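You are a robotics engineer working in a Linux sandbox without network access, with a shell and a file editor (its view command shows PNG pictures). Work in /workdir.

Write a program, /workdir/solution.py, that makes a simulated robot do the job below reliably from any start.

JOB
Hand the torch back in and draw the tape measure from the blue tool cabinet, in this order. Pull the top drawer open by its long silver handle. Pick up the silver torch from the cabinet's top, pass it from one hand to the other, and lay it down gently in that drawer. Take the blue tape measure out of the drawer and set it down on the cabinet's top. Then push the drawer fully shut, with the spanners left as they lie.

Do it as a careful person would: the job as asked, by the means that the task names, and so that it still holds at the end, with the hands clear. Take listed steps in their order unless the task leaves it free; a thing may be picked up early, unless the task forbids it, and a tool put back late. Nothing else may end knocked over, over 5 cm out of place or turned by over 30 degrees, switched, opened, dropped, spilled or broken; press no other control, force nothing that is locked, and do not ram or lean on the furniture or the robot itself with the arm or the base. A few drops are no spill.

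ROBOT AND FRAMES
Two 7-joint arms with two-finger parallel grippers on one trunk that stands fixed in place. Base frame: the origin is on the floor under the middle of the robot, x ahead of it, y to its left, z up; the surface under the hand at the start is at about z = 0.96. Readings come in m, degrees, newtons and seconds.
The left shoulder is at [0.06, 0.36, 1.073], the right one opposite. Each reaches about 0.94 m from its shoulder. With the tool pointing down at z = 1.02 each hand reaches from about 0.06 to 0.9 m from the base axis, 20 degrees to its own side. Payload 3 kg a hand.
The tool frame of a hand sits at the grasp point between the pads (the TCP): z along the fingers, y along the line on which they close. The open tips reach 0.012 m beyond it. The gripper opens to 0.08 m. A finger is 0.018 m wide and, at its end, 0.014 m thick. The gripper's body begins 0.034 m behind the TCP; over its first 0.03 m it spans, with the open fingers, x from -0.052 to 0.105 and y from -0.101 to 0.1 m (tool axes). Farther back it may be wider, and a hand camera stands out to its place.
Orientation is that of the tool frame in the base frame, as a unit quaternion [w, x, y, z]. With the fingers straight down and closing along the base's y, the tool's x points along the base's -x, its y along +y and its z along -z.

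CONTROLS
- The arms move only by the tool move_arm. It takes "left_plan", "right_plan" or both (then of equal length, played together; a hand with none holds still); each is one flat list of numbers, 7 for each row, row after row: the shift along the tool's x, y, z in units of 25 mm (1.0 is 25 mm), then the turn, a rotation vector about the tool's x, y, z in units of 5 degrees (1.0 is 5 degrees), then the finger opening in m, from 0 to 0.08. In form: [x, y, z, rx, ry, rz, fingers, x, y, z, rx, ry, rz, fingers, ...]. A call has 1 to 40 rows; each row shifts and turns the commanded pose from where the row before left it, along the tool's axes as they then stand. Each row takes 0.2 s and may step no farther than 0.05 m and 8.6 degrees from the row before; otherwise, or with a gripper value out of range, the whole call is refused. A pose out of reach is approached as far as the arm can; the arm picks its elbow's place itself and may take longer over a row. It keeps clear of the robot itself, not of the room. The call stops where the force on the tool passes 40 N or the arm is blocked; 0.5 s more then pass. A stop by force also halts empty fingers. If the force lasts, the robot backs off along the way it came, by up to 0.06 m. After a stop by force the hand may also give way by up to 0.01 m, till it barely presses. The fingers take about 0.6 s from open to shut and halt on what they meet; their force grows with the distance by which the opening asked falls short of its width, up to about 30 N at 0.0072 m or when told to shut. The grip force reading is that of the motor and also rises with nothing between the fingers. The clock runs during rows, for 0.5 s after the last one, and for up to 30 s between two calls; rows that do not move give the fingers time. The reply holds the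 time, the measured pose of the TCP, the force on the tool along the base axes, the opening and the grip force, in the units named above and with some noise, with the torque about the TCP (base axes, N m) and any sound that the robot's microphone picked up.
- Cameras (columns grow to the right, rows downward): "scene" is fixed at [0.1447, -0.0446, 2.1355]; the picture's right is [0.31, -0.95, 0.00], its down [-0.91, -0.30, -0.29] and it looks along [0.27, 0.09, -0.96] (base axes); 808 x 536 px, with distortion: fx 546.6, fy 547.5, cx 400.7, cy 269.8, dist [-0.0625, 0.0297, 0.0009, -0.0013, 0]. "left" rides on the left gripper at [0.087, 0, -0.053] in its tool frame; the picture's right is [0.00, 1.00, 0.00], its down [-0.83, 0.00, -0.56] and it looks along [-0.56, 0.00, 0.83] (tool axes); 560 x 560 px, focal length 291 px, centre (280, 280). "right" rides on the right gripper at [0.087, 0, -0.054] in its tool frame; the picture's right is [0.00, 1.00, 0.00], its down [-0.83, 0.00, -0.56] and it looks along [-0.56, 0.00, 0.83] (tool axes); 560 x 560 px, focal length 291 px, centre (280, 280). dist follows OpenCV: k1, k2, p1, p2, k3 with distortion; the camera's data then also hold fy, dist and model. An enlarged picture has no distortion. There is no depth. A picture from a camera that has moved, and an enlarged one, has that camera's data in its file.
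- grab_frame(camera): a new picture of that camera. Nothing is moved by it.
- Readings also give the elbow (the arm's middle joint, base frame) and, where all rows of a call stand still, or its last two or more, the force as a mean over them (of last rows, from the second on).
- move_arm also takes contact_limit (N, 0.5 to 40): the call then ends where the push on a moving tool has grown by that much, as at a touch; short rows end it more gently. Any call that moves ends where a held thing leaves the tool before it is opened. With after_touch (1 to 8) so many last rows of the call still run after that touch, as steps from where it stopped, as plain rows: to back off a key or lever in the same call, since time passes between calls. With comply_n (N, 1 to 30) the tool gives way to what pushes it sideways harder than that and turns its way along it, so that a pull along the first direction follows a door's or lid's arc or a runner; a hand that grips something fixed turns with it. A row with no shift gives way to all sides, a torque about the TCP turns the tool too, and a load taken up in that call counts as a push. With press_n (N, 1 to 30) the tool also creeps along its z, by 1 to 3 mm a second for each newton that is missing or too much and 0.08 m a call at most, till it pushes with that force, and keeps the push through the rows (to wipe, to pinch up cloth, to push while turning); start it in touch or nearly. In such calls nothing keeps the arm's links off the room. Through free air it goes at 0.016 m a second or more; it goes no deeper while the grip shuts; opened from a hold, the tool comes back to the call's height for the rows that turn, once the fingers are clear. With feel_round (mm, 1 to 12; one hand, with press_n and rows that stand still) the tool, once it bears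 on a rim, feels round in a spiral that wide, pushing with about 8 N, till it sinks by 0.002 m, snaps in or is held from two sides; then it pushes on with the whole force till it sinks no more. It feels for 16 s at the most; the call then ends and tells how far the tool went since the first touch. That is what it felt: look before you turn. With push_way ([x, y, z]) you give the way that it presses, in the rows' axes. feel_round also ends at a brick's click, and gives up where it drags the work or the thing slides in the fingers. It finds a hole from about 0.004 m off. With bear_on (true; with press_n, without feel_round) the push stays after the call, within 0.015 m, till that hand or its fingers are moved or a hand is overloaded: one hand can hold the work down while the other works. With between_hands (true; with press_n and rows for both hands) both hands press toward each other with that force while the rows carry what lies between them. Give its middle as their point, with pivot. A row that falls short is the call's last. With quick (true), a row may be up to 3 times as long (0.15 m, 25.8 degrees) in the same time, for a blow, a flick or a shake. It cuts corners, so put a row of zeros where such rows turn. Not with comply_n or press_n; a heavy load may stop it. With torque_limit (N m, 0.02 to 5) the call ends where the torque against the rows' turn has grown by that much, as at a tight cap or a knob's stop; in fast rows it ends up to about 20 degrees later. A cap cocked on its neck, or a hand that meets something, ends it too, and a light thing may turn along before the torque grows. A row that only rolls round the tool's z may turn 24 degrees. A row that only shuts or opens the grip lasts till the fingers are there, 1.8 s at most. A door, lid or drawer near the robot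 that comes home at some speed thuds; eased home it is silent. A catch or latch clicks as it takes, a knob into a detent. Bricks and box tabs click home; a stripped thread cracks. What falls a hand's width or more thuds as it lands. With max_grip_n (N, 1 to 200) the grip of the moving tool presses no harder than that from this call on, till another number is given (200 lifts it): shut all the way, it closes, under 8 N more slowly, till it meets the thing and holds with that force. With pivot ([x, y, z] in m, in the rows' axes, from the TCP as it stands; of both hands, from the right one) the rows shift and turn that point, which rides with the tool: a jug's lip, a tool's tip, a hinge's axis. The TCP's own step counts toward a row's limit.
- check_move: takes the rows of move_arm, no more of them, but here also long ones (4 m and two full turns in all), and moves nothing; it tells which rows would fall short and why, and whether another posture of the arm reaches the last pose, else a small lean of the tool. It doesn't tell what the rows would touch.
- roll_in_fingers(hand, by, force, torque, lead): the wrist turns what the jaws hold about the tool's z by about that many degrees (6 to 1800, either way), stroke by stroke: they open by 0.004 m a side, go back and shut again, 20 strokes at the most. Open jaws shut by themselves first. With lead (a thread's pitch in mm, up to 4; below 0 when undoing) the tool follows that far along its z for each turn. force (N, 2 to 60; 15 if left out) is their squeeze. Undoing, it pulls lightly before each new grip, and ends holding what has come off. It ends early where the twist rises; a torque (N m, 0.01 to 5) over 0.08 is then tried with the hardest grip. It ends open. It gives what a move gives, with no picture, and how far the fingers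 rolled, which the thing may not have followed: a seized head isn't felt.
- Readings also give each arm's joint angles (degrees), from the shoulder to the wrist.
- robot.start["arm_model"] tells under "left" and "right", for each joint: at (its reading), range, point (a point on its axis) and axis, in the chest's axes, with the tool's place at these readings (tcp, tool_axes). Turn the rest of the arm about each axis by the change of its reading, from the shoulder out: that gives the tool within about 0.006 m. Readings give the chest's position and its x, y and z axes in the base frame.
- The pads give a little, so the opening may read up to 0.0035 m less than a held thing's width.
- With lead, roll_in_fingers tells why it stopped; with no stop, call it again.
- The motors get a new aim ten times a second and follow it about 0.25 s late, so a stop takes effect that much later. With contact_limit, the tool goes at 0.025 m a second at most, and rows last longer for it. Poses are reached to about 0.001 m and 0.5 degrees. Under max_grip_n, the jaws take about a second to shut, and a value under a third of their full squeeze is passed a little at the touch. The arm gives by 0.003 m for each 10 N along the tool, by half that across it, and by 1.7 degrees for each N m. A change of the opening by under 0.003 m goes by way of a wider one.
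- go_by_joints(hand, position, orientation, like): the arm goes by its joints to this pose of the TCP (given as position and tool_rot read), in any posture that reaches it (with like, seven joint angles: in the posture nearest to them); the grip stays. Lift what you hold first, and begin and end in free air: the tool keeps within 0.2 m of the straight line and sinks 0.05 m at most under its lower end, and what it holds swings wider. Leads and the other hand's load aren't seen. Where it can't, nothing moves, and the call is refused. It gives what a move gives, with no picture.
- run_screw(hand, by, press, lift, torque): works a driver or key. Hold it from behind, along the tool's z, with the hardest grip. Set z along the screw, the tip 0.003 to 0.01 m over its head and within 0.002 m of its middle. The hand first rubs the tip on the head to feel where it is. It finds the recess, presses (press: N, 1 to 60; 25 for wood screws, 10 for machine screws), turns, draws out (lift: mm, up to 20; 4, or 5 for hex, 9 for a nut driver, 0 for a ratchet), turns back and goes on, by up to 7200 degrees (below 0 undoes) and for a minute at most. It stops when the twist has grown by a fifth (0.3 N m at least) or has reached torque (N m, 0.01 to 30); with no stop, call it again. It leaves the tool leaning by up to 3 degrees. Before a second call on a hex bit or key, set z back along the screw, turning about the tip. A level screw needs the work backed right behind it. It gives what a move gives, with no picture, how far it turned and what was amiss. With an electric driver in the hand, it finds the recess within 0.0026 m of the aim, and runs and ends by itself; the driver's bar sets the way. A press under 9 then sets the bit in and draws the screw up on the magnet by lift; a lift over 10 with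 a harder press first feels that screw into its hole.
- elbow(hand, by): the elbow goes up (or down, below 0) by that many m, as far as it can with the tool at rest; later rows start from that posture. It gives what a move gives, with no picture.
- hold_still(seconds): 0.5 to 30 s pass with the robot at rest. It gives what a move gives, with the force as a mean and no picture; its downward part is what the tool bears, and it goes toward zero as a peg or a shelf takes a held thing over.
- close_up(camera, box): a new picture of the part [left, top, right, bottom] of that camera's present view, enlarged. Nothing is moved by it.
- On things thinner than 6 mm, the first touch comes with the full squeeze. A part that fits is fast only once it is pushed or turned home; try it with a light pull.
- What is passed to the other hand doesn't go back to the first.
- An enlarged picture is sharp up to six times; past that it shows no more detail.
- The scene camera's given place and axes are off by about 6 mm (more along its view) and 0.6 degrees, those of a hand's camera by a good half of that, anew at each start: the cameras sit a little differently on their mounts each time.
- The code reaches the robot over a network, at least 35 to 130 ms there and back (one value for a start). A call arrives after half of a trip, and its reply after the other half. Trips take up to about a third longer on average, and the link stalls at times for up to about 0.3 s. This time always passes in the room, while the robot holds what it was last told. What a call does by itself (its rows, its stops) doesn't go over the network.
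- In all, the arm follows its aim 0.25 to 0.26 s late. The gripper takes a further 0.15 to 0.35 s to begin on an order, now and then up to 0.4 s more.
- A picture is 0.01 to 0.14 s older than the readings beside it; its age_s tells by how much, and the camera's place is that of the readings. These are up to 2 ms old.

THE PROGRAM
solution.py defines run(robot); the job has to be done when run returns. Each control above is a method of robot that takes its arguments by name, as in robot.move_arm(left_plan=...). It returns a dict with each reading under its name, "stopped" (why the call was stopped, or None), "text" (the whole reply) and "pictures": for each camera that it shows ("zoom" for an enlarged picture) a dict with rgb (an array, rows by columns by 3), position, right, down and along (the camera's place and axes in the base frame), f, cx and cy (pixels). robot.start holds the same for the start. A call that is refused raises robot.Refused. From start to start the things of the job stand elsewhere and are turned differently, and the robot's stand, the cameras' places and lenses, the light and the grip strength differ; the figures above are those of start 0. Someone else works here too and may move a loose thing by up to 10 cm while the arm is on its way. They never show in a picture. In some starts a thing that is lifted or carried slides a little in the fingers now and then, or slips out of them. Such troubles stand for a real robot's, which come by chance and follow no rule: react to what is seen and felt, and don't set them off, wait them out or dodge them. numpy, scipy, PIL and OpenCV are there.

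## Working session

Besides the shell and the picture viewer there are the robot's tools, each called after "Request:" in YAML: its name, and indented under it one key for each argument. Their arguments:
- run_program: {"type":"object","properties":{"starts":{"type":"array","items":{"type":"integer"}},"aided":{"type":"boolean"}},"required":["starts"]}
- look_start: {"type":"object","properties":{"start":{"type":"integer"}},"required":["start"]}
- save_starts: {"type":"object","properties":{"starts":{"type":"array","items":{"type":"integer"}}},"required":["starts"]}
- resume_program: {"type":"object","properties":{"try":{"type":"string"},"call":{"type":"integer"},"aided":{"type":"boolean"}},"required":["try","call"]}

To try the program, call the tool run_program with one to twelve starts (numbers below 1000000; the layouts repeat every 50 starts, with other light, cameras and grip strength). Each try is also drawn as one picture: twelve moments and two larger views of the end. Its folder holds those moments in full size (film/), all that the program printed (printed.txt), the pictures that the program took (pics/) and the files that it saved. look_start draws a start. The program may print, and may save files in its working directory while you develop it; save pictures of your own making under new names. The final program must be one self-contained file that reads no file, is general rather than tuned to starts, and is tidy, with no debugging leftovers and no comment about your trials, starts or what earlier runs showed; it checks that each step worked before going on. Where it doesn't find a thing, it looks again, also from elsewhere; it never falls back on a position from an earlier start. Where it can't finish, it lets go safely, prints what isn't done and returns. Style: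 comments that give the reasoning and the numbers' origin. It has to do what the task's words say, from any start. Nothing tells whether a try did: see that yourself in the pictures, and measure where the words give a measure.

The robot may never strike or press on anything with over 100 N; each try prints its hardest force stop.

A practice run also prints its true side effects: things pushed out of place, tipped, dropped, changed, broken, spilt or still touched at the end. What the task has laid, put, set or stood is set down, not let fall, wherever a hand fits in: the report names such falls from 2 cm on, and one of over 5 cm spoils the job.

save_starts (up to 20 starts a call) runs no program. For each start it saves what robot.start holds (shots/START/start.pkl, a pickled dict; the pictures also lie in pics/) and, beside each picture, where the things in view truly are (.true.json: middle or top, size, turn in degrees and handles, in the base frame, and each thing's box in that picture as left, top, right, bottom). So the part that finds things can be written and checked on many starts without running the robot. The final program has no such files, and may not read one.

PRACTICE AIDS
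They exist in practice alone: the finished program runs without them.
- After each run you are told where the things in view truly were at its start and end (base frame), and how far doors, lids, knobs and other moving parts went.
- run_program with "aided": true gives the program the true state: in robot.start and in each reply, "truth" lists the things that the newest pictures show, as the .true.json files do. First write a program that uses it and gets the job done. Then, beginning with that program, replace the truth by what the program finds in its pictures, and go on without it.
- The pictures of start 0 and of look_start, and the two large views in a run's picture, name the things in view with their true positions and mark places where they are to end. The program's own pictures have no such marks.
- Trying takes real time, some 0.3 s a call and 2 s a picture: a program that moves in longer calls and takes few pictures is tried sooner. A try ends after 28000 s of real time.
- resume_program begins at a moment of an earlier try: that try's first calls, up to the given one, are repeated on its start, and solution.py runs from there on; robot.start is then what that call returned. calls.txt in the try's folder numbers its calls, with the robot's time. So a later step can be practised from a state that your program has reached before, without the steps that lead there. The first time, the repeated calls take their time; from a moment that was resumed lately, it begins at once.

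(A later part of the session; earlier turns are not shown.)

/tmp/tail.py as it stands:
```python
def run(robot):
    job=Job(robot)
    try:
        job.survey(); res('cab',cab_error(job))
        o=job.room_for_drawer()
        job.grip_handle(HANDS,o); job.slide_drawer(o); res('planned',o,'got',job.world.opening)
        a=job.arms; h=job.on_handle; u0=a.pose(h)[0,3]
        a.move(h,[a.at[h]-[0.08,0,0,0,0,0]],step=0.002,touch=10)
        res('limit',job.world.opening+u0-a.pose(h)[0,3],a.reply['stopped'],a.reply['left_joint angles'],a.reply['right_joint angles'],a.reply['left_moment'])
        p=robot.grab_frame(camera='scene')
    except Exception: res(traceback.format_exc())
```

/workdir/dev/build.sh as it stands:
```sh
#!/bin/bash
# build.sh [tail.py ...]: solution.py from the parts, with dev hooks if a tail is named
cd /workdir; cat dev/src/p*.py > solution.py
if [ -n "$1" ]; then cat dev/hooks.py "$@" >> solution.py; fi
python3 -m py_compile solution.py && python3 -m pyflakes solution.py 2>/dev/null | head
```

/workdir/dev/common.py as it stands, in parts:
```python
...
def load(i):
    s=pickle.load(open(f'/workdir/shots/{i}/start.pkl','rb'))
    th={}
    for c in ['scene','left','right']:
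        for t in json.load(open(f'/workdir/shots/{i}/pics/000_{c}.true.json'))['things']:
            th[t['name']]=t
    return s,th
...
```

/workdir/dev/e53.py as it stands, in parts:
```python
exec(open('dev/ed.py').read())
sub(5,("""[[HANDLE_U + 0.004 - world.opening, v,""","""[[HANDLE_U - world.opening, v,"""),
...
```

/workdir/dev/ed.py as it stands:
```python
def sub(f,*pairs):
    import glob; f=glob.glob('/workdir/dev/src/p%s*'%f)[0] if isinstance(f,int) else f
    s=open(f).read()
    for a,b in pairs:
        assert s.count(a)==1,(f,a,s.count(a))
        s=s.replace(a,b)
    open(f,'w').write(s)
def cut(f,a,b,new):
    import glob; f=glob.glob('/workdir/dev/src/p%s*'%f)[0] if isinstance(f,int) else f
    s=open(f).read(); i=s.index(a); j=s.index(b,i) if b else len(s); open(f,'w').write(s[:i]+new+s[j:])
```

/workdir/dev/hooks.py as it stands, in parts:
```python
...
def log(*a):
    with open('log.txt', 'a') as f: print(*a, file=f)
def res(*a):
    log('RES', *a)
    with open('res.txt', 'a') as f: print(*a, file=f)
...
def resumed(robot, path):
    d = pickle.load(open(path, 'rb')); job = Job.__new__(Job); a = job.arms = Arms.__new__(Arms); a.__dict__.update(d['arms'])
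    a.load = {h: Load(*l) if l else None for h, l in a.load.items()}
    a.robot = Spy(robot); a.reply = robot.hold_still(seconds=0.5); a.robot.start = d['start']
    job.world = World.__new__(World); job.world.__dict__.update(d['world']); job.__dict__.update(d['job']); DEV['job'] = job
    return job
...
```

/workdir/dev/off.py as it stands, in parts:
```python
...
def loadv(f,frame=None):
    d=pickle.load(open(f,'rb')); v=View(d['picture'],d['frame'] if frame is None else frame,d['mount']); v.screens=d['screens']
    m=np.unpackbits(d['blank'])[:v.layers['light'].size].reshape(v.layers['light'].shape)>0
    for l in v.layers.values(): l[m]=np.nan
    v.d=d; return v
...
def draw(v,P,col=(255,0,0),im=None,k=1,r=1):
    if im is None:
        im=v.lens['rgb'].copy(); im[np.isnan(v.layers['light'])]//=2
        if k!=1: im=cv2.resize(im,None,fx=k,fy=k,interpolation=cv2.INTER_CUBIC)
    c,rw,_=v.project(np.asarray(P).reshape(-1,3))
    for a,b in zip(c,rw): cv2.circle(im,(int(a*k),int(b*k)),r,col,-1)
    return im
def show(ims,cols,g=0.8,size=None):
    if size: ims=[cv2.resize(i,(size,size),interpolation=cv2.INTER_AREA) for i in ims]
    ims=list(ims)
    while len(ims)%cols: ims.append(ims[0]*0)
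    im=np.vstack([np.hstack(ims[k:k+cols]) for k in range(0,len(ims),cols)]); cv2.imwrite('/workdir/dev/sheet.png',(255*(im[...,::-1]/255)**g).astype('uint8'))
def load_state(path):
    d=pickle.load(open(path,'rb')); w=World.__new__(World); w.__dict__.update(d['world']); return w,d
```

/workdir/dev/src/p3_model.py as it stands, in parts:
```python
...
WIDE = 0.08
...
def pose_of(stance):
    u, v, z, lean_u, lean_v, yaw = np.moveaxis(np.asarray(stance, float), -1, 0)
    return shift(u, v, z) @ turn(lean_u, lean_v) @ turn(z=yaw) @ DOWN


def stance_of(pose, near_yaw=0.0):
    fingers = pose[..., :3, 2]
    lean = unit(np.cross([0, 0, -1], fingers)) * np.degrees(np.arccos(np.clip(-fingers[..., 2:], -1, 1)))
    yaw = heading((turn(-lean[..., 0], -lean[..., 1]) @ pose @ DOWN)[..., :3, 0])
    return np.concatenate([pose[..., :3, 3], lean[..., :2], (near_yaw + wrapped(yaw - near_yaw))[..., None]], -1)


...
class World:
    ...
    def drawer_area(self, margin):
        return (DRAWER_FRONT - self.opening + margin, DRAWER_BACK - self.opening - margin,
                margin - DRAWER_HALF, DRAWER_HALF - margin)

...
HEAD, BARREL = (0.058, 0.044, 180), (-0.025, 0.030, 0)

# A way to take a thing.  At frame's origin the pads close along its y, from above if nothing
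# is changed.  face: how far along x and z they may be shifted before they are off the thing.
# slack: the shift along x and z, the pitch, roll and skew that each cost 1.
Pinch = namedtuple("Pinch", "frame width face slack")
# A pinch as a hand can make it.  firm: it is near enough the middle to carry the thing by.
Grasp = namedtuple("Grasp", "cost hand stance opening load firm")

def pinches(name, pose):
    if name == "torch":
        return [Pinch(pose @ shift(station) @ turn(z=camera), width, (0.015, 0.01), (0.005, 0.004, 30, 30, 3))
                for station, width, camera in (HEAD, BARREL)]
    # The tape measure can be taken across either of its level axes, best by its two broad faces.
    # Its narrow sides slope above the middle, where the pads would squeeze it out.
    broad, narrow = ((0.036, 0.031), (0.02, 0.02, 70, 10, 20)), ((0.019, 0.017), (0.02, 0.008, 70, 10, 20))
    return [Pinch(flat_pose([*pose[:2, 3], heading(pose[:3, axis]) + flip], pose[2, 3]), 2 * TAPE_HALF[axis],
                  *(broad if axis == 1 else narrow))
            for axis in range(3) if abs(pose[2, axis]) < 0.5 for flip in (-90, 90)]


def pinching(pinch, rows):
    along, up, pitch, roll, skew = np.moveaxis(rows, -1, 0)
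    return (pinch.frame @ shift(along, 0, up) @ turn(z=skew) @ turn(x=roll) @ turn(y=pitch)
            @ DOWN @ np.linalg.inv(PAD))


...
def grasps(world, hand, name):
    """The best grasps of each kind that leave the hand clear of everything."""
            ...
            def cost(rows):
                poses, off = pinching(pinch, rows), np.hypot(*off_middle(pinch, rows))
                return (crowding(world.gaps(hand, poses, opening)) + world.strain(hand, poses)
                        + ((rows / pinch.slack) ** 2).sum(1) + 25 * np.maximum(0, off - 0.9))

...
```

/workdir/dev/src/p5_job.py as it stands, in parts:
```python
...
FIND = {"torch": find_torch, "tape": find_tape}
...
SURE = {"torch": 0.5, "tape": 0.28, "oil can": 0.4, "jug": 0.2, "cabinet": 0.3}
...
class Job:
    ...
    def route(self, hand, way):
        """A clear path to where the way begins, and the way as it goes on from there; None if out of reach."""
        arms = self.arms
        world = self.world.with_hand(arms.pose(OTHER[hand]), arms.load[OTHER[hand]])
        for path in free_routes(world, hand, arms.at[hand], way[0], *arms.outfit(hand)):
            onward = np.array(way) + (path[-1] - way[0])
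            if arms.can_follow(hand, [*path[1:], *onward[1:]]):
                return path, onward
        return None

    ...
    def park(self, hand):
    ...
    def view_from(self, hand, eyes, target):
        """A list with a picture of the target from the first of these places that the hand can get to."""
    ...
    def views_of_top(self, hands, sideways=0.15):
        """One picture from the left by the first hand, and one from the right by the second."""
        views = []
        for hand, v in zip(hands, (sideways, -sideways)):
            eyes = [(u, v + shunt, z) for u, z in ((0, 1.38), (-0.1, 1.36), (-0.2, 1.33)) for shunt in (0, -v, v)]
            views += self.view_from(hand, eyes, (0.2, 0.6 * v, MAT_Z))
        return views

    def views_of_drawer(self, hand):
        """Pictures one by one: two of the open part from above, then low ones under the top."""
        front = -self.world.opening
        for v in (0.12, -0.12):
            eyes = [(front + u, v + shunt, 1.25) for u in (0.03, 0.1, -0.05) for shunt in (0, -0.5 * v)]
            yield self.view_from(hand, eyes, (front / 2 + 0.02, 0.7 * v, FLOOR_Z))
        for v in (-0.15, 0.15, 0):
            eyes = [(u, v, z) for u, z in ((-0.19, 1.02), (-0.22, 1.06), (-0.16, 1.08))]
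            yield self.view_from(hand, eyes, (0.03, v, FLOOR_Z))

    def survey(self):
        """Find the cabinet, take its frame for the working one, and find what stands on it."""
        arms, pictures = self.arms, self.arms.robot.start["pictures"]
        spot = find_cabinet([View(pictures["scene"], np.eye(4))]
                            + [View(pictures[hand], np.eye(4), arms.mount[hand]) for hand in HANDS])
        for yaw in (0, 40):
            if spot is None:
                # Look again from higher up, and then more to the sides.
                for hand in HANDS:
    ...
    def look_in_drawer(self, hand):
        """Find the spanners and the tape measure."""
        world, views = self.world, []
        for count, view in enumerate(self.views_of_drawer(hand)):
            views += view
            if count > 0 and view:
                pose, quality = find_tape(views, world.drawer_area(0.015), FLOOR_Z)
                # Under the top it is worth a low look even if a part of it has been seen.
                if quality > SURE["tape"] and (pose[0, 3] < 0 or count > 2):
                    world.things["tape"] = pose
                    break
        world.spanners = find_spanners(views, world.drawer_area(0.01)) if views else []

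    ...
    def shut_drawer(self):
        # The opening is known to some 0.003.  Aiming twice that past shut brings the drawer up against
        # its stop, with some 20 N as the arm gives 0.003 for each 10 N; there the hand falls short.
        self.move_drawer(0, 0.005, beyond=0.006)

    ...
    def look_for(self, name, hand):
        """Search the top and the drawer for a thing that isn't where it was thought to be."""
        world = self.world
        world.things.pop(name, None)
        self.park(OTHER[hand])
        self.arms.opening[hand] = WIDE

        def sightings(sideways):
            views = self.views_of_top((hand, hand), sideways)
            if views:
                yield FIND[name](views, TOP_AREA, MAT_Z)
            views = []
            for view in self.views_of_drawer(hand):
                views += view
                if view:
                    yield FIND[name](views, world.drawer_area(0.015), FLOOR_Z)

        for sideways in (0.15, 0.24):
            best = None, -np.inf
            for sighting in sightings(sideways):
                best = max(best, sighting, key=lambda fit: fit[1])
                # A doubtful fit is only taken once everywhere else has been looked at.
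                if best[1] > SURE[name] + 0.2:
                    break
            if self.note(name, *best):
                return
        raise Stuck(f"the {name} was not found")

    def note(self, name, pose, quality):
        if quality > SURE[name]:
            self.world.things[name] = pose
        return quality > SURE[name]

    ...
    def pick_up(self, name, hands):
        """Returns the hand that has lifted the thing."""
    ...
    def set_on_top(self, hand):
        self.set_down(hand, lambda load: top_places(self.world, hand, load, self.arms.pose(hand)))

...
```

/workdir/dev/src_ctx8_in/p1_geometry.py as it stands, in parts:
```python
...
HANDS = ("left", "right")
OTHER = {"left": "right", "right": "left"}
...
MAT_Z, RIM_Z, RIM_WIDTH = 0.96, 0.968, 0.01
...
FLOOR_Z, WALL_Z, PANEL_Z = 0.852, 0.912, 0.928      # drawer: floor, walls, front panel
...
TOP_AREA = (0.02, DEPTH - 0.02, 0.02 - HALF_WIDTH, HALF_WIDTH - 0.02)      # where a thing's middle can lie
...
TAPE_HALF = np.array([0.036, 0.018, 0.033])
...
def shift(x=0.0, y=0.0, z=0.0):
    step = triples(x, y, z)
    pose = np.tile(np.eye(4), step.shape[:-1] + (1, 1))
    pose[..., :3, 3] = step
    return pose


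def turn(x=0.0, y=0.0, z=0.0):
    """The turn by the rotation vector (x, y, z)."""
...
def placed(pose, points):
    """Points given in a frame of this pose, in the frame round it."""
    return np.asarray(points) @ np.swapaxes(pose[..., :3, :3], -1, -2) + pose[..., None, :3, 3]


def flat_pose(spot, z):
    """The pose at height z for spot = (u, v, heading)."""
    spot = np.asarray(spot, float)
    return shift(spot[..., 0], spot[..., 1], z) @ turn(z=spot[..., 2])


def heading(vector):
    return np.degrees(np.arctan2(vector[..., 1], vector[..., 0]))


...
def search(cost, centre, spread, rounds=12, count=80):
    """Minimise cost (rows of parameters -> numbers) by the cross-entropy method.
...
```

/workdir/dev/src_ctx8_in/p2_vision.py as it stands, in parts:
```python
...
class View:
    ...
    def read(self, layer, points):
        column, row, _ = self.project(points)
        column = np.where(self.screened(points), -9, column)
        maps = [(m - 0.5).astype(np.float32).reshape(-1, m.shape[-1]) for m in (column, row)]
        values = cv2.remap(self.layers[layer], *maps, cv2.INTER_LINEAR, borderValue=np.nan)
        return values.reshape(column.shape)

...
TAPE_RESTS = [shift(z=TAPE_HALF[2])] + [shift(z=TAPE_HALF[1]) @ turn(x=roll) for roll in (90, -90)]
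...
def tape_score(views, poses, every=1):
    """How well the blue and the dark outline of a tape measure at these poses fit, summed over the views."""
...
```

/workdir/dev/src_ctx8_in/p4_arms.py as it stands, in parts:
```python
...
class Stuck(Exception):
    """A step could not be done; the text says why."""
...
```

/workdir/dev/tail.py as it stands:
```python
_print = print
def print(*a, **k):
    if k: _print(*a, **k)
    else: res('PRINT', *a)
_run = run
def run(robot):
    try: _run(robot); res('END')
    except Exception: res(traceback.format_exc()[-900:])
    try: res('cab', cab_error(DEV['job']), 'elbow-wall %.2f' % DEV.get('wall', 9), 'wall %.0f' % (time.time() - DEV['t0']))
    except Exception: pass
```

```bash
cd /workdir; awk '/#193 /{p=1} p' runs/047_start80851/log.txt | grep "view v\|find_tape" | sed 's/ \+/ /g' | cut -c1-120
cat > dev/t_wide.py <<'EOF'
import re,glob,numpy as np
for d in sorted(glob.glob('runs/0[34]*')):
    try: L=open(d+'/log.txt').read().split('\n')
    except: continue
    for i,l in enumerate(L):
        if l.startswith('<< grasp') and re.search(r' w 0\.0(72|66)',l):
            s=np.array(l.split('[')[1].split(']')[0].split(),float); out='?'; w=[]
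            for m in L[i+1:i+90]:
                if m.startswith('>> reach_for') or m.startswith('>> look_for'): out='redo';break
                if 'slipped out' in m: out='SLIP';break
                if m.startswith('>> shut_drawer') or 'state shut' in m: out='ok';break
                k=re.search(r' n3 .* w(0\.\d+)',m)
                if k: w.append(k[1])
            print(d[5:],'z %.3f lean %.0f'%(s[2],np.hypot(*s[3:5])),'uv',s[:2],l.split(' w ')[1],'cost',l.split('cost ')[1][:4],w[:2],out)
EOF
python3 dev/t_wide.py
```

```text
 view v32 right ['sightings', 'views_of_top', 'view_from']
 view v33 right ['sightings', 'views_of_top', 'view_from']
 find_tape [ 0.12 -0.26 0.978 -118.098] q0.04 true [ -0.158 -0.256 0.886 -44.988 1. ] 6.2s
 view v34 right ['sightings', 'views_of_drawer', 'view_from']
 find_tape [-0.263 -0.302 0.87 54.135] q0.09 true [ -0.158 -0.256 0.886 -44.988 1. ] 4.3s
 view v35 right ['sightings', 'views_of_drawer', 'view_from']
 find_tape [ -0.157 -0.257 0.885 -43.156] q0.14 true [ -0.158 -0.256 0.886 -44.988 1. ] 7.2s
 view v36 right ['sightings', 'views_of_drawer', 'view_from']
 find_tape [ -0.157 -0.257 0.885 -43.49 ] q0.13 true [ -0.158 -0.256 0.886 -44.988 1. ] 9.0s
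 view v37 right ['sightings', 'views_of_drawer', 'view_from']
 find_tape [ -0.157 -0.257 0.885 -43.701] q0.13 true [ -0.158 -0.256 0.886 -44.988 1. ] 15.6s
 view v38 right ['sightings', 'views_of_drawer', 'view_from']
 find_tape [ -0.157 -0.257 0.885 -43.594] q0.13 true [ -0.158 -0.256 0.886 -44.988 1. ] 15.2s
 view v39 right ['sightings', 'views_of_top', 'view_from']
 view v40 right ['sightings', 'views_of_top', 'view_from']
 find_tape [ 0.115 -0.27 0.978 -141.463] q0.20 true [ -0.158 -0.256 0.886 -44.988 1. ] 6.3s
 view v41 right ['sightings', 'views_of_drawer', 'view_from']
 find_tape [ -0.177 -0.23 0.886 118.351] q0.06 true [ -0.158 -0.256 0.886 -44.988 1. ] 4.8s
 view v42 right ['sightings', 'views_of_drawer', 'view_from']
 find_tape [ -0.157 -0.257 0.885 -43.636] q0.14 true [ -0.158 -0.256 0.886 -44.988 1. ] 6.5s
 view v43 right ['sightings', 'views_of_drawer', 'view_from']
 find_tape [ -0.157 -0.257 0.885 -43.689] q0.14 true [ -0.158 -0.256 0.886 -44.988 1. ] 10.9s
 view v44 right ['sightings', 'views_of_drawer', 'view_from']
 find_tape [ -0.156 -0.257 0.885 -42.667] q0.12 true [ -0.158 -0.256 0.886 -44.988 1. ] 13.6s
 view v45 right ['sightings', 'views_of_drawer', 'view_from']
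 find_tape [ -0.157 -0.257 0.885 -43.698] q0.14 true [ -0.158 -0.256 0.886 -44.988 1. ] 13.8s
030_start0 z 0.890 lean 72 uv [ 0.047 -0.079] 0.072 firm False cost 9.96 ['0.0721', '0.0799'] redo
030_start0 z 0.888 lean 66 uv [ 0.011 -0.075] 0.072 firm False cost 5.55 ['0.0728', '0.0800'] redo
031_start16 z 0.888 lean 63 uv [-0.041 -0.248] 0.072 firm False cost 6.41 ['0.0715', '0.0798'] redo
031_start17 z 0.890 lean 20 uv [-0.189  0.042] 0.072 firm True cost 1.68 ['0.0713', '0.0801'] ok
031_start19 z 0.889 lean 45 uv [ 0.    -0.093] 0.072 firm True cost 2.05 ['0.0716', '0.0799'] ok
031_start8 z 0.896 lean 65 uv [ 0.016 -0.239] 0.072 firm True cost 7.57 ['0.0728', '0.0798'] ok
032_start50 z 0.892 lean 74 uv [ 0.047 -0.077] 0.072 firm False cost 9.13 ['0.0000', '0.0796'] redo
032_start58 z 0.894 lean 70 uv [-0.016 -0.236] 0.072 firm False cost 8.22 ['0.0714', '0.0799'] redo
032_start58 z 0.893 lean 17 uv [-0.074 -0.241] 0.072 firm False cost 4.78 ['0.0706', '0.0799'] redo
032_start58 z 0.885 lean 3 uv [-0.093 -0.215] 0.072 firm True cost 2.20 ['0.0709', '0.0800'] ok
032_start59 z 0.891 lean 13 uv [-0.264 -0.174] 0.072 firm True cost 1.60 ['0.0713'] SLIP
032_start59 z 0.891 lean 13 uv [-0.262 -0.181] 0.072 firm True cost 1.60 ['0.0714', '0.0801'] ok
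033_start100 z 0.886 lean 68 uv [ 0.04  -0.078] 0.072 firm False cost 8.38 ['0.0719', '0.0719'] redo
033_start100 z 0.886 lean 47 uv [-0.049 -0.09 ] 0.072 firm True cost 2.08 ['0.0719', '0.0719'] ok
033_start108 z 0.891 lean 70 uv [-0.013 -0.236] 0.072 firm False cost 8.75 ['0.0719', '0.0719'] redo
033_start108 z 0.891 lean 17 uv [-0.074 -0.242] 0.072 firm True cost 2.76 ['0.0715', '0.0715'] ok
033_start150 z 0.886 lean 68 uv [ 0.04  -0.078] 0.072 firm False cost 7.94 ['0.0719', '0.0719'] redo
033_start150 z 0.886 lean 47 uv [-0.043 -0.087] 0.072 firm True cost 2.06 ['0.0715', '0.0715'] ok
033_start158 z 0.893 lean 53 uv [-0.005 -0.239] 0.072 firm True cost 5.64 ['0.0736', '0.0736'] ok
033_start50 z 0.886 lean 68 uv [ 0.039 -0.077] 0.072 firm False cost 7.74 ['0.0717', '0.0717'] redo
033_start50 z 0.888 lean 47 uv [-0.034 -0.105] 0.072 firm True cost 2.09 ['0.0718', '0.0718'] ok
034_start66 z 0.889 lean 64 uv [-0.039 -0.246] 0.072 firm False cost 6.36 ['0.0716', '0.0716'] redo
034_start67 z 0.890 lean 21 uv [-0.188  0.037] 0.072 firm True cost 1.67 ['0.0715', '0.0715'] ok
034_start69 z 0.889 lean 49 uv [-0.001 -0.092] 0.072 firm True cost 2.13 ['0.0714', '0.0714'] ok
034_start72 z 0.885 lean 52 uv [-0.044 -0.068] 0.072 firm True cost 2.29 ['0.0716', '0.0716'] ok
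034_start74 z 0.895 lean 24 uv [-0.026  0.076] 0.072 firm True cost 1.83 ['0.0700', '0.0700'] ok
035_start75 z 0.879 lean 5 uv [-0.154 -0.232] 0.066 firm True cost 1.56 [] redo
035_start75 z 0.879 lean 4 uv [-0.153 -0.23 ] 0.066 firm True cost 1.48 ['0.0673', '0.0673'] ok
035_start82 z 0.878 lean 0 uv [-0.162  0.116] 0.066 firm True cost 1.41 [] redo
035_start82 z 0.882 lean 10 uv [-0.165  0.118] 0.066 firm True cost 1.58 ['0.0712', '0.0712'] ok
035_start86 z 0.889 lean 7 uv [-0.061  0.073] 0.072 firm True cost 1.55 ['0.0719', '0.0719'] ok
036_start89 z 0.886 lean 60 uv [-0.001  0.075] 0.072 firm True cost 2.61 ['0.0722', '0.0722'] ok
036_start91 z 0.888 lean 48 uv [ 0.006 -0.036] 0.072 firm True cost 2.14 ['0.0719', '0.0719'] ok
036_start96 z 0.894 lean 28 uv [-0.011 -0.228] 0.072 firm True cost 2.20 ['0.0693', '0.0693'] ok
037_start141 z 0.886 lean 59 uv [ 0.024 -0.035] 0.072 firm True cost 3.20 ['0.0718', '0.0718'] ok
038_start101 z 0.889 lean 9 uv [-0.159 -0.26 ] 0.072 firm True cost 1.96 [] redo
038_start101 z 0.889 lean 10 uv [-0.166 -0.259] 0.072 firm True cost 2.17 ['0.0715', '0.0715'] ok
038_start109 z 0.891 lean 13 uv [-0.261 -0.173] 0.072 firm True cost 1.61 ['0.0711', '0.0711'] SLIP
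038_start109 z 0.878 lean 17 uv [-0.222 -0.183] 0.066 firm True cost 1.47 ['0.0677', '0.0677'] ok
039_start200 z 0.888 lean 68 uv [ 0.039 -0.078] 0.072 firm False cost 7.66 ['0.0727', '0.0727'] redo
039_start200 z 0.885 lean 51 uv [-0.039 -0.074] 0.072 firm True cost 2.16 ['0.0717', '0.0717'] ok
039_start208 z 0.896 lean 71 uv [-0.014 -0.235] 0.072 firm False cost 11.2 ['0.0717', '0.0717'] redo
039_start208 z 0.894 lean 57 uv [-0.057 -0.234] 0.072 firm True cost 2.78 ['0.0715', '0.0715'] ok
039_start213 z 0.983 lean 32 uv [ 0.077 -0.121] 0.072 firm True cost 2.69 [] redo
039_start213 z 0.981 lean 32 uv [ 0.076 -0.122] 0.072 firm True cost 2.52 [] redo
039_start213 z 0.990 lean 51 uv [ 0.076 -0.137] 0.066 firm True cost 3.86 [] redo
039_start213 z 0.994 lean 35 uv [ 0.098 -0.149] 0.066 firm True cost 2.39 [] ?
039_start216 z 0.886 lean 60 uv [-0.044 -0.25 ] 0.072 firm False cost 6.01 ['0.0713', '0.0713'] redo
039_start216 z 0.887 lean 23 uv [-0.081 -0.252] 0.066 firm True cost 11.0 ['0.0549', '0.0801'] redo
039_start216 z 0.881 lean 29 uv [-0.093 -0.251] 0.066 firm True cost 4.43 [] redo
039_start216 z 0.882 lean 9 uv [-0.092 -0.251] 0.066 firm True cost 3.40 [] redo
039_start216 z 0.883 lean 15 uv [-0.094 -0.25 ] 0.066 firm True cost 4.68 ['0.0689', '0.0689'] SLIP
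039_start216 z 0.882 lean 17 uv [-0.05  -0.065] 0.066 firm True cost 1.76 [] redo
039_start216 z 0.882 lean 16 uv [-0.052 -0.069] 0.072 firm True cost 2.01 [] redo
039_start216 z 0.883 lean 20 uv [-0.048 -0.069] 0.072 firm True cost 2.06 [] redo
039_start216 z 0.883 lean 20 uv [-0.047 -0.07 ] 0.072 firm True cost 2.03 ['0.0715', '0.0715'] ok
039_start217 z 0.890 lean 20 uv [-0.191  0.043] 0.072 firm True cost 1.67 ['0.0715', '0.0715'] ok
039_start219 z 0.888 lean 52 uv [ 0.001 -0.092] 0.072 firm True cost 2.20 ['0.0696', '0.0696'] ok
040_start213 z 0.882 lean 3 uv [-0.135 -0.056] 0.066 firm True cost 1.60 ['0.0666', '0.0666'] ok
040_start216 z 0.886 lean 59 uv [-0.045 -0.249] 0.072 firm False cost 6.04 ['0.0718', '0.0718'] redo
040_start216 z 0.985 lean 0 uv [0.103 0.157] 0.066 firm True cost 1.33 [] redo
040_start216 z 0.985 lean 0 uv [0.149 0.17 ] 0.066 firm True cost 1.33 ['0.0669', '0.0669'] ok
040_start250 z 0.886 lean 67 uv [ 0.037 -0.074] 0.072 firm False cost 7.84 ['0.0719', '0.0719'] redo
040_start250 z 0.889 lean 39 uv [-0.055 -0.087] 0.072 firm True cost 1.92 ['0.0716', '0.0716'] ok
040_start258 z 0.890 lean 69 uv [-0.011 -0.237] 0.072 firm False cost 9.63 ['0.0725', '0.0725'] redo
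040_start258 z 0.892 lean 16 uv [-0.073 -0.241] 0.072 firm True cost 2.59 ['0.0717', '0.0717'] ok
041_start222 z 0.885 lean 52 uv [-0.046 -0.069] 0.072 firm True cost 2.18 ['0.0720', '0.0720'] ok
041_start224 z 0.890 lean 29 uv [-0.036  0.076] 0.072 firm True cost 1.76 ['0.0722', '0.0722'] ok
042_start236 z 0.889 lean 6 uv [-0.062  0.073] 0.072 firm True cost 1.55 ['0.0716', '0.0716'] ok
042_start239 z 0.886 lean 60 uv [-0.001  0.072] 0.072 firm True cost 2.58 ['0.0721', '0.0721'] ok
042_start241 z 0.886 lean 58 uv [ 0.023 -0.036] 0.072 firm True cost 3.18 ['0.0717', '0.0717'] ok
043_start259 z 0.891 lean 15 uv [-0.261 -0.175] 0.072 firm True cost 1.62 ['0.0709', '0.0709'] ok
044_start246 z 0.896 lean 29 uv [-0.014 -0.232] 0.072 firm True cost 2.42 ['0.0690', '0.0690'] ok
044_start267 z 0.890 lean 22 uv [-0.191  0.037] 0.072 firm True cost 1.69 ['0.0718', '0.0718'] ok
044_start269 z 0.888 lean 54 uv [ 0.001 -0.093] 0.072 firm True cost 2.26 ['0.0717', '0.0717'] ok
044_start296 z 0.894 lean 30 uv [-0.012 -0.229] 0.072 firm True cost 2.33 ['0.0703', '0.0703'] SLIP
045_start64367 z 0.890 lean 22 uv [-0.191  0.041] 0.072 firm True cost 1.67 [] redo
045_start64367 z 0.889 lean 24 uv [-0.191  0.042] 0.072 firm True cost 1.72 ['0.0715', '0.0715'] ok
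045_start70691 z 0.888 lean 48 uv [ 0.006 -0.036] 0.072 firm True cost 2.13 ['0.0715', '0.0715'] ok
045_start73916 z 0.890 lean 65 uv [-0.037 -0.246] 0.072 firm False cost 6.61 ['0.0713', '0.0713'] redo
046_start19439 z 0.887 lean 60 uv [-0.001  0.074] 0.072 firm True cost 2.42 ['0.0725', '0.0725'] ok
046_start31672 z 0.885 lean 53 uv [-0.044 -0.069] 0.072 firm True cost 2.20 ['0.0716', '0.0716'] ok
046_start33150 z 0.887 lean 68 uv [ 0.038 -0.077] 0.066 firm False cost 6.99 ['0.0717', '0.0717'] redo
046_start33150 z 0.888 lean 48 uv [-0.034 -0.104] 0.072 firm True cost 2.12 ['0.0717', '0.0717'] SLIP
046_start47446 z 0.897 lean 27 uv [-0.016 -0.232] 0.072 firm True cost 2.42 ['0.0680', '0.0680'] SLIP
046_start80558 z 0.895 lean 64 uv [ 0.016 -0.239] 0.072 firm True cost 7.66 ['0.0727', '0.0727'] ok
047_start25986 z 0.889 lean 8 uv [-0.06  0.07] 0.072 firm True cost 1.57 ['0.0721', '0.0721'] ok
047_start36155 z 0.983 lean 0 uv [0.143 0.073] 0.066 firm True cost 1.39 ['0.0678', '0.0678'] ok
047_start47446 z 0.891 lean 27 uv [-0.014 -0.231] 0.072 firm True cost 2.56 ['0.0713', '0.0713'] ok
047_start72569 z 0.888 lean 51 uv [ 0.001 -0.092] 0.072 firm True cost 2.17 ['0.0716', '0.0716'] ok
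047_start80851 z 0.889 lean 9 uv [-0.161 -0.26 ] 0.072 firm True cost 2.00 ['0.0715', '0.0715'] SLIP
047_start80851 z 0.888 lean 8 uv [-0.162 -0.263] 0.072 firm True cost 1.94 ['0.0724', '0.0724'] SLIP
047_start80851 z 0.889 lean 10 uv [-0.158 -0.258] 0.072 firm True cost 1.93 ['0.0716', '0.0716'] SLIP
```

```bash
cd /workdir; cat > /tmp/t.py <<'EOF'
exec(open('dev/off.py').read())
R='runs/047_start80851/'
P=flat_pose([-0.157,-0.257,-43.6],FLOOR_Z)@TAPE_RESTS[0]
ims=[]
for k in (32,33,34,35,36,40):
    v=loadv(R+'v%02d.pkl'%k); print(k,v.eye,tape_score([v],P[None]))
    ims.append(draw(v,P[:3,3],r=1))
show(ims,3,size=460)
EOF
OMP_NUM_THREADS=1 python3 /tmp/t.py
```

```text
32 [-0.106  0.     1.358] [0.]
33 [-0.005 -0.15   1.379] [0.]
34 [-0.345  0.12   1.248] [-0.079]
35 [-0.344 -0.118  1.249] [0.215]
36 [-0.194 -0.148  1.018] [-0.011]
40 [-0.005 -0.241  1.379] [0.]
```

View /workdir/dev/sheet.png

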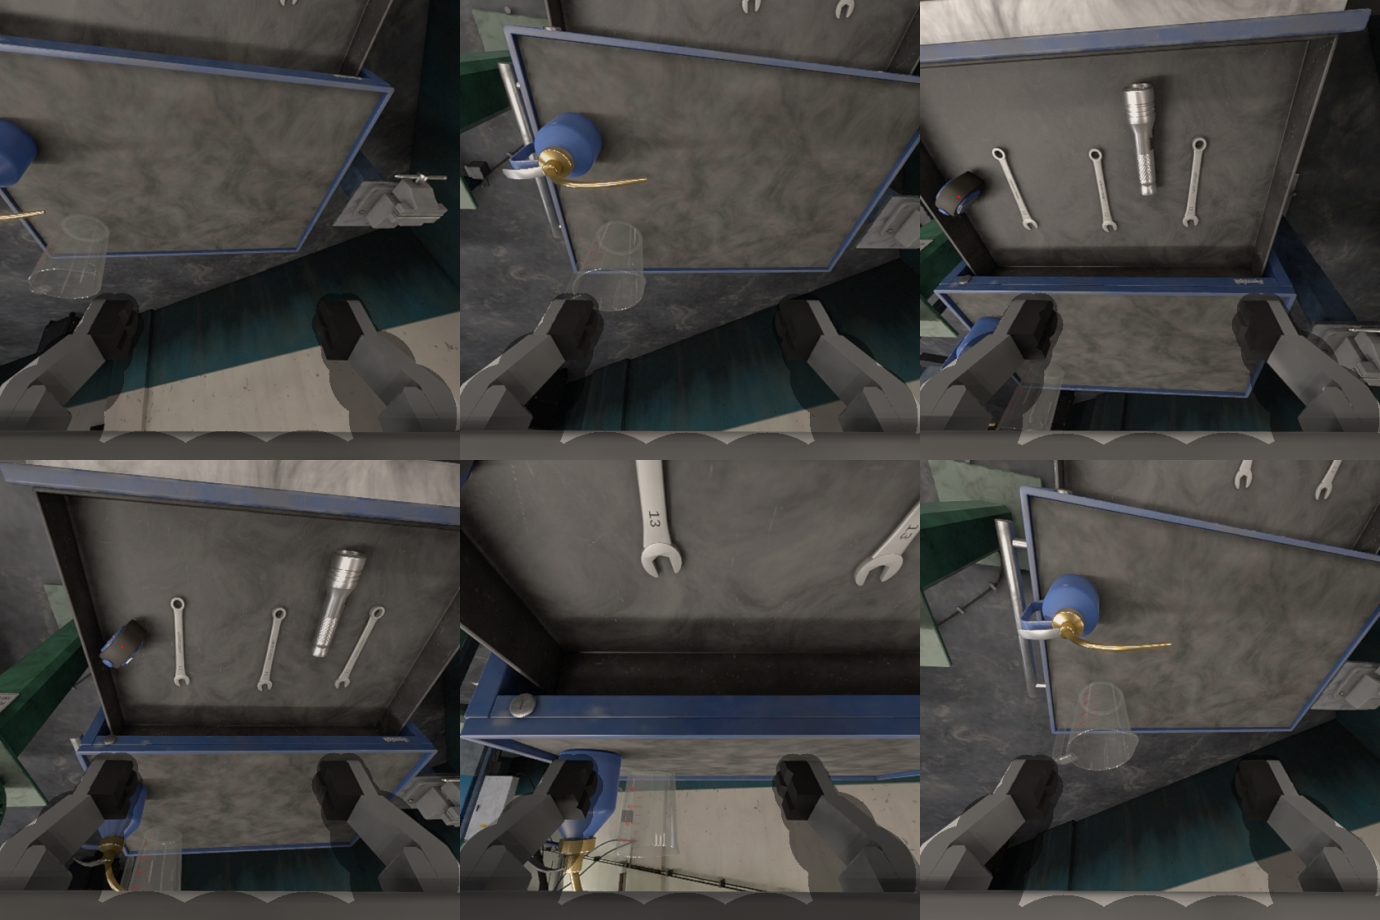

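```bash
cd /workdir; cat > /tmp/t.py <<'EOF'
import re,glob,numpy as np
out={}
for d in sorted(glob.glob('runs/04*')):
    try: L=open(d+'/log.txt').read().split('\n')
    except: continue
    ctx=''
    for l in L:
        if l.startswith('>> '): ctx=l.split()[1]
        m=re.match(r'\s*find_(tape|torch) \[(.*?)\] q(\S+) true \[(.*?)\]',l)
        if m:
            p=np.array(m[2].split(),float); t=np.array(m[4].split(),float); ok=np.linalg.norm(p[:3]-t[:3])<.02
            out.setdefault((m[1],ctx,'top' if p[2]>.95 else 'drawer',bool(ok)),[]).append((float(m[3]),d[5:],p[:2].round(2).tolist()))
for k,v in sorted(out.items()):
    v.sort(); print(k,len(v),[x[0] for x in v[:6]] if k[3] else [x for x in v[-3:]], 'med',v[len(v)//2][0])
EOF
python3 /tmp/t.py
```

```text
('tape', 'look_again', 'drawer', True) 5 [0.71, 0.86, 0.88, 1.09, 1.4] med 0.88
('tape', 'look_again', 'top', True) 6 [0.92, 1.18, 1.2, 1.35, 1.48, 1.79] med 1.35
('tape', 'look_for', 'drawer', False) 4 [(0.09, '047_start80851', [-0.26, -0.3]), (0.24, '046_start47446', [0.06, -0.21]), (0.29, '046_start47446', [0.06, -0.2])] med 0.24
('tape', 'look_for', 'drawer', True) 33 [0.12, 0.13, 0.13, 0.13, 0.14, 0.14] med 0.33
('tape', 'look_for', 'top', False) 13 [(0.06, '046_start47446', [0.11, -0.15]), (0.11, '045_start22082', [0.06, -0.25]), (0.2, '047_start80851', [0.12, -0.27])] med 0.04
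('tape', 'look_for', 'top', True) 3 [0.82, 1.22, 1.24] med 1.22
('tape', 'look_in_drawer', 'drawer', False) 1 [(0.96, '045_start70691', [0.03, -0.04])] med 0.96
('tape', 'look_in_drawer', 'drawer', True) 135 [0.21, 0.28, 0.3, 0.33, 0.38, 0.41] med 0.96
('torch', '', 'top', True) 90 [0.73, 0.77, 0.79, 0.79, 0.79, 0.8] med 0.87
('torch', 'look_again', 'drawer', True) 27 [0.74, 0.8, 0.8, 0.83, 0.83, 0.84] med 0.88
('torch', 'look_again', 'top', False) 1 [(0.69, '041_start231', [0.25, 0.05])] med 0.69
('torch', 'look_again', 'top', True) 17 [0.55, 0.8, 0.8, 0.81, 0.81, 0.84] med 0.86
('torch', 'look_for', 'drawer', True) 4 [0.75, 0.82, 0.84, 0.9] med 0.84
('torch', 'look_for', 'top', False) 4 [(0.45, '043_start256', [0.03, -0.3]), (0.48, '045_start22082', [0.07, -0.3]), (0.49, '041_start224', [0.17, -0.35])] med 0.48
('torch', 'look_for', 'top', True) 21 [0.85, 0.85, 0.85, 0.86, 0.86, 0.86] med 0.88
```

```bash
cd /workdir; cat > /tmp/e.py <<'EOF'
exec(open('dev/ed.py').read())
cut(5,'    def views_of_drawer(self, hand):','    def survey(self):','''    def views_of_drawer(self, hand, sideways):
        """Two pictures of the open part, from above."""
        front, views = -self.world.opening, []
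        for v in (sideways, -sideways):
            eyes = [(front + u, v + shunt, 1.25) for u in (0.03, 0.1, -0.05) for shunt in (0, -0.5 * v)]
            views += self.view_from(hand, eyes, (front / 2 + 0.02, 0.7 * v, FLOOR_Z))
        return views

    def views_under_top(self, hand, *across):
        """Low pictures of the part of the drawer that the top covers, one at each v."""
        views = []
        for v in across:
            eyes = [(u, v, z) for u, z in ((-0.19, 1.02), (-0.22, 1.06), (-0.16, 1.08))]
            views += self.view_from(hand, eyes, (0.03, v, FLOOR_Z))
        return views

    def views_round(self, hand, point):
        """Two pictures of a point from close by, about a quarter turn apart."""
        views = []
        for side in (-1, 1):
            eyes = [point + placed(turn(z=side * bearing), [(0.2, 0, rise)])[0]
                    for rise in (0.2, 0.3) for bearing in (135, 110, 160)]
            views += self.view_from(hand, eyes, point)
        return views

    def search_drawer(self, hand, name, views, sideways=0.12):
        """Fits of the thing in the drawer, each from more pictures than the last.  These are added to views.

        Seen from its edge the tape measure shows little blue, so the likeliest place gets a last look from two sides.
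        """
        pose = shift(z=FLOOR_Z)
        for look in (lambda: self.views_of_drawer(hand, sideways), lambda: self.views_under_top(hand, -0.15, 0.15),
                     lambda: self.views_under_top(hand, 0), lambda: self.views_round(hand, pose[:3, 3])):
            more = look()
            if more:
                views += more
                pose, quality = FIND[name](views, self.world.drawer_area(0.015), FLOOR_Z)
                yield pose, quality

''')
cut(5,'        for count, view in enumerate(self.views_of_drawer(hand)):','        world.spanners = find_spanners','''        for count, (pose, quality) in enumerate(self.search_drawer(hand, "tape", views)):
            # Under the top it is worth a low look even if a part of it has been seen.
            if (pose[0, 3] < 0 or count > 0) and self.note("tape", pose, quality):
                break
''')
cut(5,'''        world = self.world
        world.things.pop(name, None)''','        raise Stuck(f"the {name} was not found")','''        self.world.things.pop(name, None)
        self.park(OTHER[hand])
        self.arms.opening[hand] = WIDE
        # A fit under this is doubtful, and only taken once everywhere else has been looked at.
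        plain = SURE[name] + 0.2
        for sideways in (0.15, 0.24):
            views = self.views_of_top((hand, hand), sideways)
            on_top = in_drawer = FIND[name](views, TOP_AREA, MAT_Z) if views else (None, 0)
            if on_top[1] < plain:
                for in_drawer in self.search_drawer(hand, name, [], sideways):
                    if in_drawer[1] > plain:
                        break
            if self.note(name, *max(on_top, in_drawer, key=lambda fit: fit[1])):
                return
''')
cut(3,'# A way to take a thing.','# A pinch as a hand can make it.','''# A way to take a thing.  At frame's origin the pads close along its y, from above if nothing
# is changed.  face: how far along x and z they may be shifted before they are off the thing.
# best: the shift along x and z, the pitch, roll and skew to aim for; slack: the departures that each cost 1.
Pinch = namedtuple("Pinch", "frame width face best slack")
''')
cut(3,'def pinches(name, pose):','def pinching(pinch, rows):','''def pinches(name, pose):
    if name == "torch":
        return [Pinch(pose @ shift(station) @ turn(z=camera), width, (0.015, 0.01), 0, (0.005, 0.004, 30, 30, 3))
                for station, width, camera in (HEAD, BARREL)]
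    # The tape measure can be taken across either of its level axes, best by its two broad faces.
    found = []
    for axis in np.flatnonzero(np.abs(pose[2, :3]) < 0.5):
        face, slack = ((0.036, 0.031), 0.02) if axis == 1 else ((0.019, 0.017), 0.012)
        for flip in (-90, 90):
            frame = flat_pose([*pose[:2, 3], heading(pose[:3, axis]) + flip], pose[2, 3])
            # Its two ends are parallel only towards the foot; further up the pads would squeeze it out.
            along, _, up = placed(np.linalg.inv(frame) @ pose, [(0, 0, -0.01 * (axis == 0))])[0]
            found.append(Pinch(frame, 2 * TAPE_HALF[axis], face, (along, up, 0, 0, 0), (0.02, slack, 70, 10, 20)))
    return found


''')
sub(3,('+ ((rows / pinch.slack) ** 2).sum(1) + 25','+ (((rows - pinch.best) / pinch.slack) ** 2).sum(1) + 25'))
EOF
python3 /tmp/e.py; awk 'length>120' dev/src/*.py; dev/build.sh dev/tail.py
cat > /tmp/t.py <<'EOF'
exec(open('dev/off.py').read())
for r in ('047_start80851','047_start47446','043_start259','044_start267','042_start236','046_start80558','047_start72569','046_start33150'):
    w,d=load_state('runs/%s/state_draw_tape.pkl'%r)
    if 'tape' not in w.things: continue
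    gs=sorted([g for h in HANDS for g in grasps(w,h,'tape')],key=lambda g:g.cost)
    print(r,w.things['tape'][:3,3])
    seen=set()
    for g in gs:
        if g.load.width in seen: continue
        seen.add(g.load.width)
        P=pose_of(g.stance); low=placed(P,[(x,0,.012) for x in (-.009,.009)])[:,2].min()
        print('   %.2f'%g.cost,g.hand,g.stance[:3],g.stance[3:].round(),g.load.width,g.firm,'pad low %.3f'%(low-w.things['tape'][2,3]))
EOF
OMP_NUM_THREADS=1 python3 /tmp/t.py
```

```text
047_start80851 [-0.165 -0.269  0.885]
   2.42 left [-0.159 -0.258  0.881] [-32.  16.  64.] 0.072 True pad low -0.019
   3.80 right [-0.179 -0.263  0.905] [  2.   9. -43.] 0.036 True pad low 0.007
047_start47446 [-0.009 -0.232  0.885]
   3.51 right [-0.015 -0.231  0.889] [ -2. -27. 178.] 0.072 True pad low -0.011
043_start259 [-0.263 -0.174  0.885]
   2.36 left [-0.256 -0.176  0.888] [  5.  17. 164.] 0.072 True pad low -0.011
   2.88 left [-0.259 -0.161  0.897] [ -13.   13. -115.] 0.036 True pad low -0.002
044_start267 [-0.195  0.039  0.885]
   2.17 right [-0.192  0.047  0.899] [-9. 10. 63.] 0.036 True pad low 0.000
   2.37 right [-0.187  0.036  0.888] [  6.  15. -21.] 0.072 True pad low -0.011
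042_start236 [-0.061  0.073  0.885]
   2.25 right [-0.065  0.072  0.888] [ 0. -2.  5.] 0.072 True pad low -0.009
   6.65 left [-0.062  0.074  0.914] [ -0. -19. 109.] 0.036 True pad low 0.016
046_start80558 [ 0.026 -0.244  0.885]
   11.25 left [ 0.014 -0.238  0.89 ] [-27. -52. 168.] 0.072 False pad low -0.008
047_start72569 [ 0.008 -0.092  0.885]
   2.50 right [-0.001 -0.092  0.882] [ -3. -42. 176.] 0.072 True pad low -0.018
046_start33150 [ 0.059 -0.081  0.886]
   8.00 left [ 0.043 -0.077  0.888] [-14. -69. 174.] 0.066 False pad low -0.010
```

```bash
cd /workdir; cat > dev/tail_r.py <<'EOF'
def run(robot):
    job = resumed(robot, '/workdir/runs/047_start80851/state_draw_tape.pkl')
    for h in HANDS: job.arms.at[h] = stance_of(job.arms.pose(h), 0)
    job.world.things.pop('tape')
    try:
        job.set_on_top(job.pick_up('tape', job.hands)); job.shut_drawer(); res('END')
    except Exception: res(traceback.format_exc()[-900:])
EOF
dev/build.sh dev/tail.py dev/tail_r.py; sed -n 190,196p runs/047_start80851/calls.txt
```

```text
190 437.0 s move_arm
191 438.0 s move_arm
192 440.2 s move_arm
193 443.4 s move_arm
194 443.5 s check_move
195 446.5 s move_arm
196 450.3 s move_arm
```

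Request:
resume_program:
  try: "047_start80851"
  call: 193
  aided: true

```text
start 80851: the program ran to its end; ended at 591 s after 56 calls; force stops 0; side effects: tape measure was dropped, not set down; tape measure was let fall 15 cm into its place; picture: runs/048_start80851/film.png
truly, at the start (base frame, m): top tool cabinet drawer middle [0.671, 0.01, 0.872], slid to 0.0 (shut 0.0, open 0.375); torch middle [0.663, 0.101, 0.982], turned -20.0 degrees; tool cabinet top top [0.77, 0.01, 0.96], turned -90.0 degrees; oil can middle [0.67, -0.24, 1.053], turned -80.0 degrees; second tool cabinet drawer middle [0.671, 0.01, 0.779], slid to 0.0 (shut 0.0, open 0.375)
truly, at the end (base frame, m): top tool cabinet drawer middle [0.302, 0.01, 0.872], slid to 0.369 (shut 0.0, open 0.375); torch middle [0.309, 0.113, 0.87], turned -179.0 degrees; top tool cabinet drawer inside top [0.392, 0.01, 0.852], turned -90.0 degrees; tape measure middle [0.502, 0.055, 0.868], turned -30.0 degrees; tool cabinet top top [0.77, 0.01, 0.96], turned -90.0 degrees; spanner middle [0.398, 0.011, 0.856], turned 1.0 degrees; spanner middle [0.389, 0.177, 0.856], turned -3.0 degrees; spanner middle [0.392, -0.157, 0.856], turned 0.0 degrees; oil can middle [0.67, -0.24, 1.053], turned -80.0 degrees; second tool cabinet drawer middle [0.671, 0.01, 0.779], slid to 0.0 (shut 0.0, open 0.375); third tool cabinet drawer middle [0.671, 0.01, 0.685], slid to 0.0 (shut 0.0, open 0.375); polisher switch middle [0.565, -0.67, 0.933], turned to 0.0 degrees (shut 0.0, open 90.0)
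truly, parts that move: top tool cabinet drawer slides from 0 (shut) to 375 (open) mm: 0 at the start, 0 to 369.1 on the way, 369 at the end; second tool cabinet drawer slides from 0 (shut) to 375 (open) mm: 0 at the start, 0 to 0 on the way, 0 at the end; polisher switch turns from 0 (shut) to 90 (open) degrees: 0 at the start, 0 to 0 on the way, 0 at the end; third tool cabinet drawer slides from 0 (shut) to 375 (open) mm: 0 at the start, 0 to 0 on the way, 0 at the end; fourth tool cabinet drawer slides from 0 (shut) to 375 (open) mm: 0 at the start, 0 to 0 on the way, 0 at the end
```

```bash
cd /workdir; cat runs/048_start80851/log.txt | sed 's/ \+/ /g' | grep -v ">> look_again\|>> leave" | cut -c1-175 | awk 'NR>3' | grep -v "^#[0-9]* t[0-9]* R" | head -70
```

```text
#4 t454 L n2 [-0.174 0.577 1.3 ] [ 0. 0. 16.] w0.0800 F [0.6, 0.6, -0.4] q [ 14 -38 -32 113 -20 100 0] 
 view v01 right ['look_for', 'views_of_top', 'view_from']
 view v02 right ['look_for', 'views_of_top', 'view_from']
 find_tape [ 0.118 -0.26 0.978 -121.716] q0.01 true None 6.1s
 view v03 right ['<lambda>', 'views_of_drawer', 'view_from']
 view v04 right ['<lambda>', 'views_of_drawer', 'view_from']
 find_tape [ -0.17 -0.219 0.885 -46.804] q0.37 true [ -0.17 -0.218 0.886 -46.988 1. ] 5.9s
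 view v05 right ['<lambda>', 'views_under_top', 'view_from']
 view v06 right ['<lambda>', 'views_under_top', 'view_from']
 find_tape [ -0.17 -0.219 0.885 -47.016] q0.48 true [ -0.17 -0.218 0.886 -46.988 1. ] 12.8s
 view v07 right ['<lambda>', 'views_under_top', 'view_from']
 find_tape [ -0.17 -0.219 0.885 -46.962] q0.48 true [ -0.17 -0.218 0.886 -46.988 1. ] 13.5s
 view v08 right ['<lambda>', 'views_round', 'view_from']
 view v09 right ['<lambda>', 'views_round', 'view_from']
 find_tape [ -0.17 -0.219 0.885 -46.974] q1.71 true [ -0.17 -0.218 0.886 -46.988 1. ] 26.2s
 note tape q1.71
>> reach_for ['tape', ('right', 'left')] wall 264
#40 t564 L n12 [-0.173 0.301 1.217] [ 0. 0. -67.] w0.0719 F [0.3, 1.0, 0.0] q [ 43 -50 -22 136 -16 92 -39] 
#41 t567 L n12 [-0.17 0.004 1.127] [ 0. 0. -158.] w0.0719 F [-0.3, 0.3, 0.0] q [ 81 -20 -30 128 -10 69 -102] 
#42 t569 L n10 [-0.169 -0.219 1.058] [ -0. 0. 133.] w0.0719 F [0.0, 0.0, 0.1] q [ 86 20 -28 96 10 66 -172] 
<< grasp left cost 0.18 [ -0.17 -0.219 0.895 -0. 0. 133.02 ] open 0.072 w 0.036 firm True
 view v10 left zoom ['close_in', 'g', 'look_again']
<< now [ -0.166 -0.22 0.885 -45.725] true [ -0.17 -0.218 0.886 -46.988 1. ]
#45 t574 L n19 [-0.165 -0.219 0.964] [ -0. 0. 133.] w0.0719 F [0.8, 0.7, 0.2] q [ 83 26 -24 102 13 55 -174] T6 
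 view v11 left zoom ['close_in', 'g', 'look_again']
<< now [ -0.166 -0.22 0.885 -46.946] true [ -0.17 -0.218 0.886 -46.988 1. ]
#47 t577 L n9 [-0.166 -0.218 0.925] [ -0. 0. 133.] w0.0719 F [0.4, 0.5, 0.3] q [ 83 29 -25 104 15 51 -175] T6 
 view v12 left zoom ['close_in', 'g', 'look_again']
<< now [ -0.166 -0.22 0.885 -47.157] true [ -0.17 -0.218 0.886 -46.988 1. ]
#49 t579 L n7 [-0.165 -0.219 0.895] [ -0. 0. 133.] w0.0719 F [0.1, 0.6, -1.1] q [ 82 32 -23 104 16 48 -176] T6 
#50 t581 L n3 [-0.165 -0.219 0.895] [ -0. 0. 133.] w0.0321 F [-0.4, -0.9, 1.2] q [ 82 32 -23 104 16 48 -176] 
#51 t582 L n3 [-0.165 -0.219 0.895] [ -0. 0. 133.] w0.0321 F [-1.0, -0.9, -0.7] q [ 82 32 -23 104 16 48 -176] 
#52 t583 L n2 [-0.165 -0.219 0.899] [ -0. 0. 133.] w0.0321 F [1.0, -0.5, -3.7] q [ 82 31 -23 104 16 48 -176] 
 inhand [-3.8 0.1 -0.7] yaw -0.3 tilt 0 M [0.02, -0.01, 0.0] pics []
#53 t587 L n16 [-0.165 -0.218 1.058] [ 0. 0. 133.] w0.0318 F [-0.6, 0.2, -2.6] q [ 85 20 -27 96 10 66 -172] 
 inhand [-1. 0.5 32.6] yaw 0.7 tilt 1 M [-0.02, 0.02, 0.01] pics []
>> set_down ['left'] wall 287
#55 t591 L n12 [-0.027 0.004 1.075] [ 0. 1. 153.] w0.0000 F [0.7, 0.5, -1.2] q [ 76 5 -40 113 4 64 -172] stopped in row 12 (left hand): the held thing left the tool; the comma
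 inhand [-23.8 -32.6 197.5] yaw -2.9 tilt 90 M [-0.03, 0.0, 0.02] pics []
RES ^^^^^^^^^^^^^^^^^^^^^^
 File "solution.py", line 1734, in set_on_top
 self.set_down(hand, lambda load: top_places(self.world, hand, load, self.arms.pose(hand)))
 ~~~~~~~~~~~~~^^^^^^^^^^^^^^^^^^^^^^^^^^^^^^^^^^^^^^^^^^^^^^^^^^^^^^^^^^^^^^^^^^^^^^^^^^^^^
 File "solution.py", line 1936, in g
 out = f(self, *a, **k)
 File "solution.py", line 1710, in set_down
 way = None if way is None else self.go(hand, way[::-1])
 ~~~~~~~^^^^^^^^^^^^^^^^^
 File "solution.py", line 1275, in go
 if not arms.move(hand, stances[first:first + 12]):
 ~~~~~~~~~^^^^^^^^^^^^^^^^^^^^^^^^^^^^^^^^^
 File "solution.py", line 1152, in move
 self.check_loads()
 ~~~~~~~~~~~~~~~~^^
 File "solution.py", line 1192, in check_loads
 raise Dropped(f"the {load.name} slipped out of the {hand} hand")
<run_path>.Dropped: the tape slipped out of the left hand
```

```bash
cd /workdir; dev/build.sh dev/tail.py
```

```text
(no output)
```

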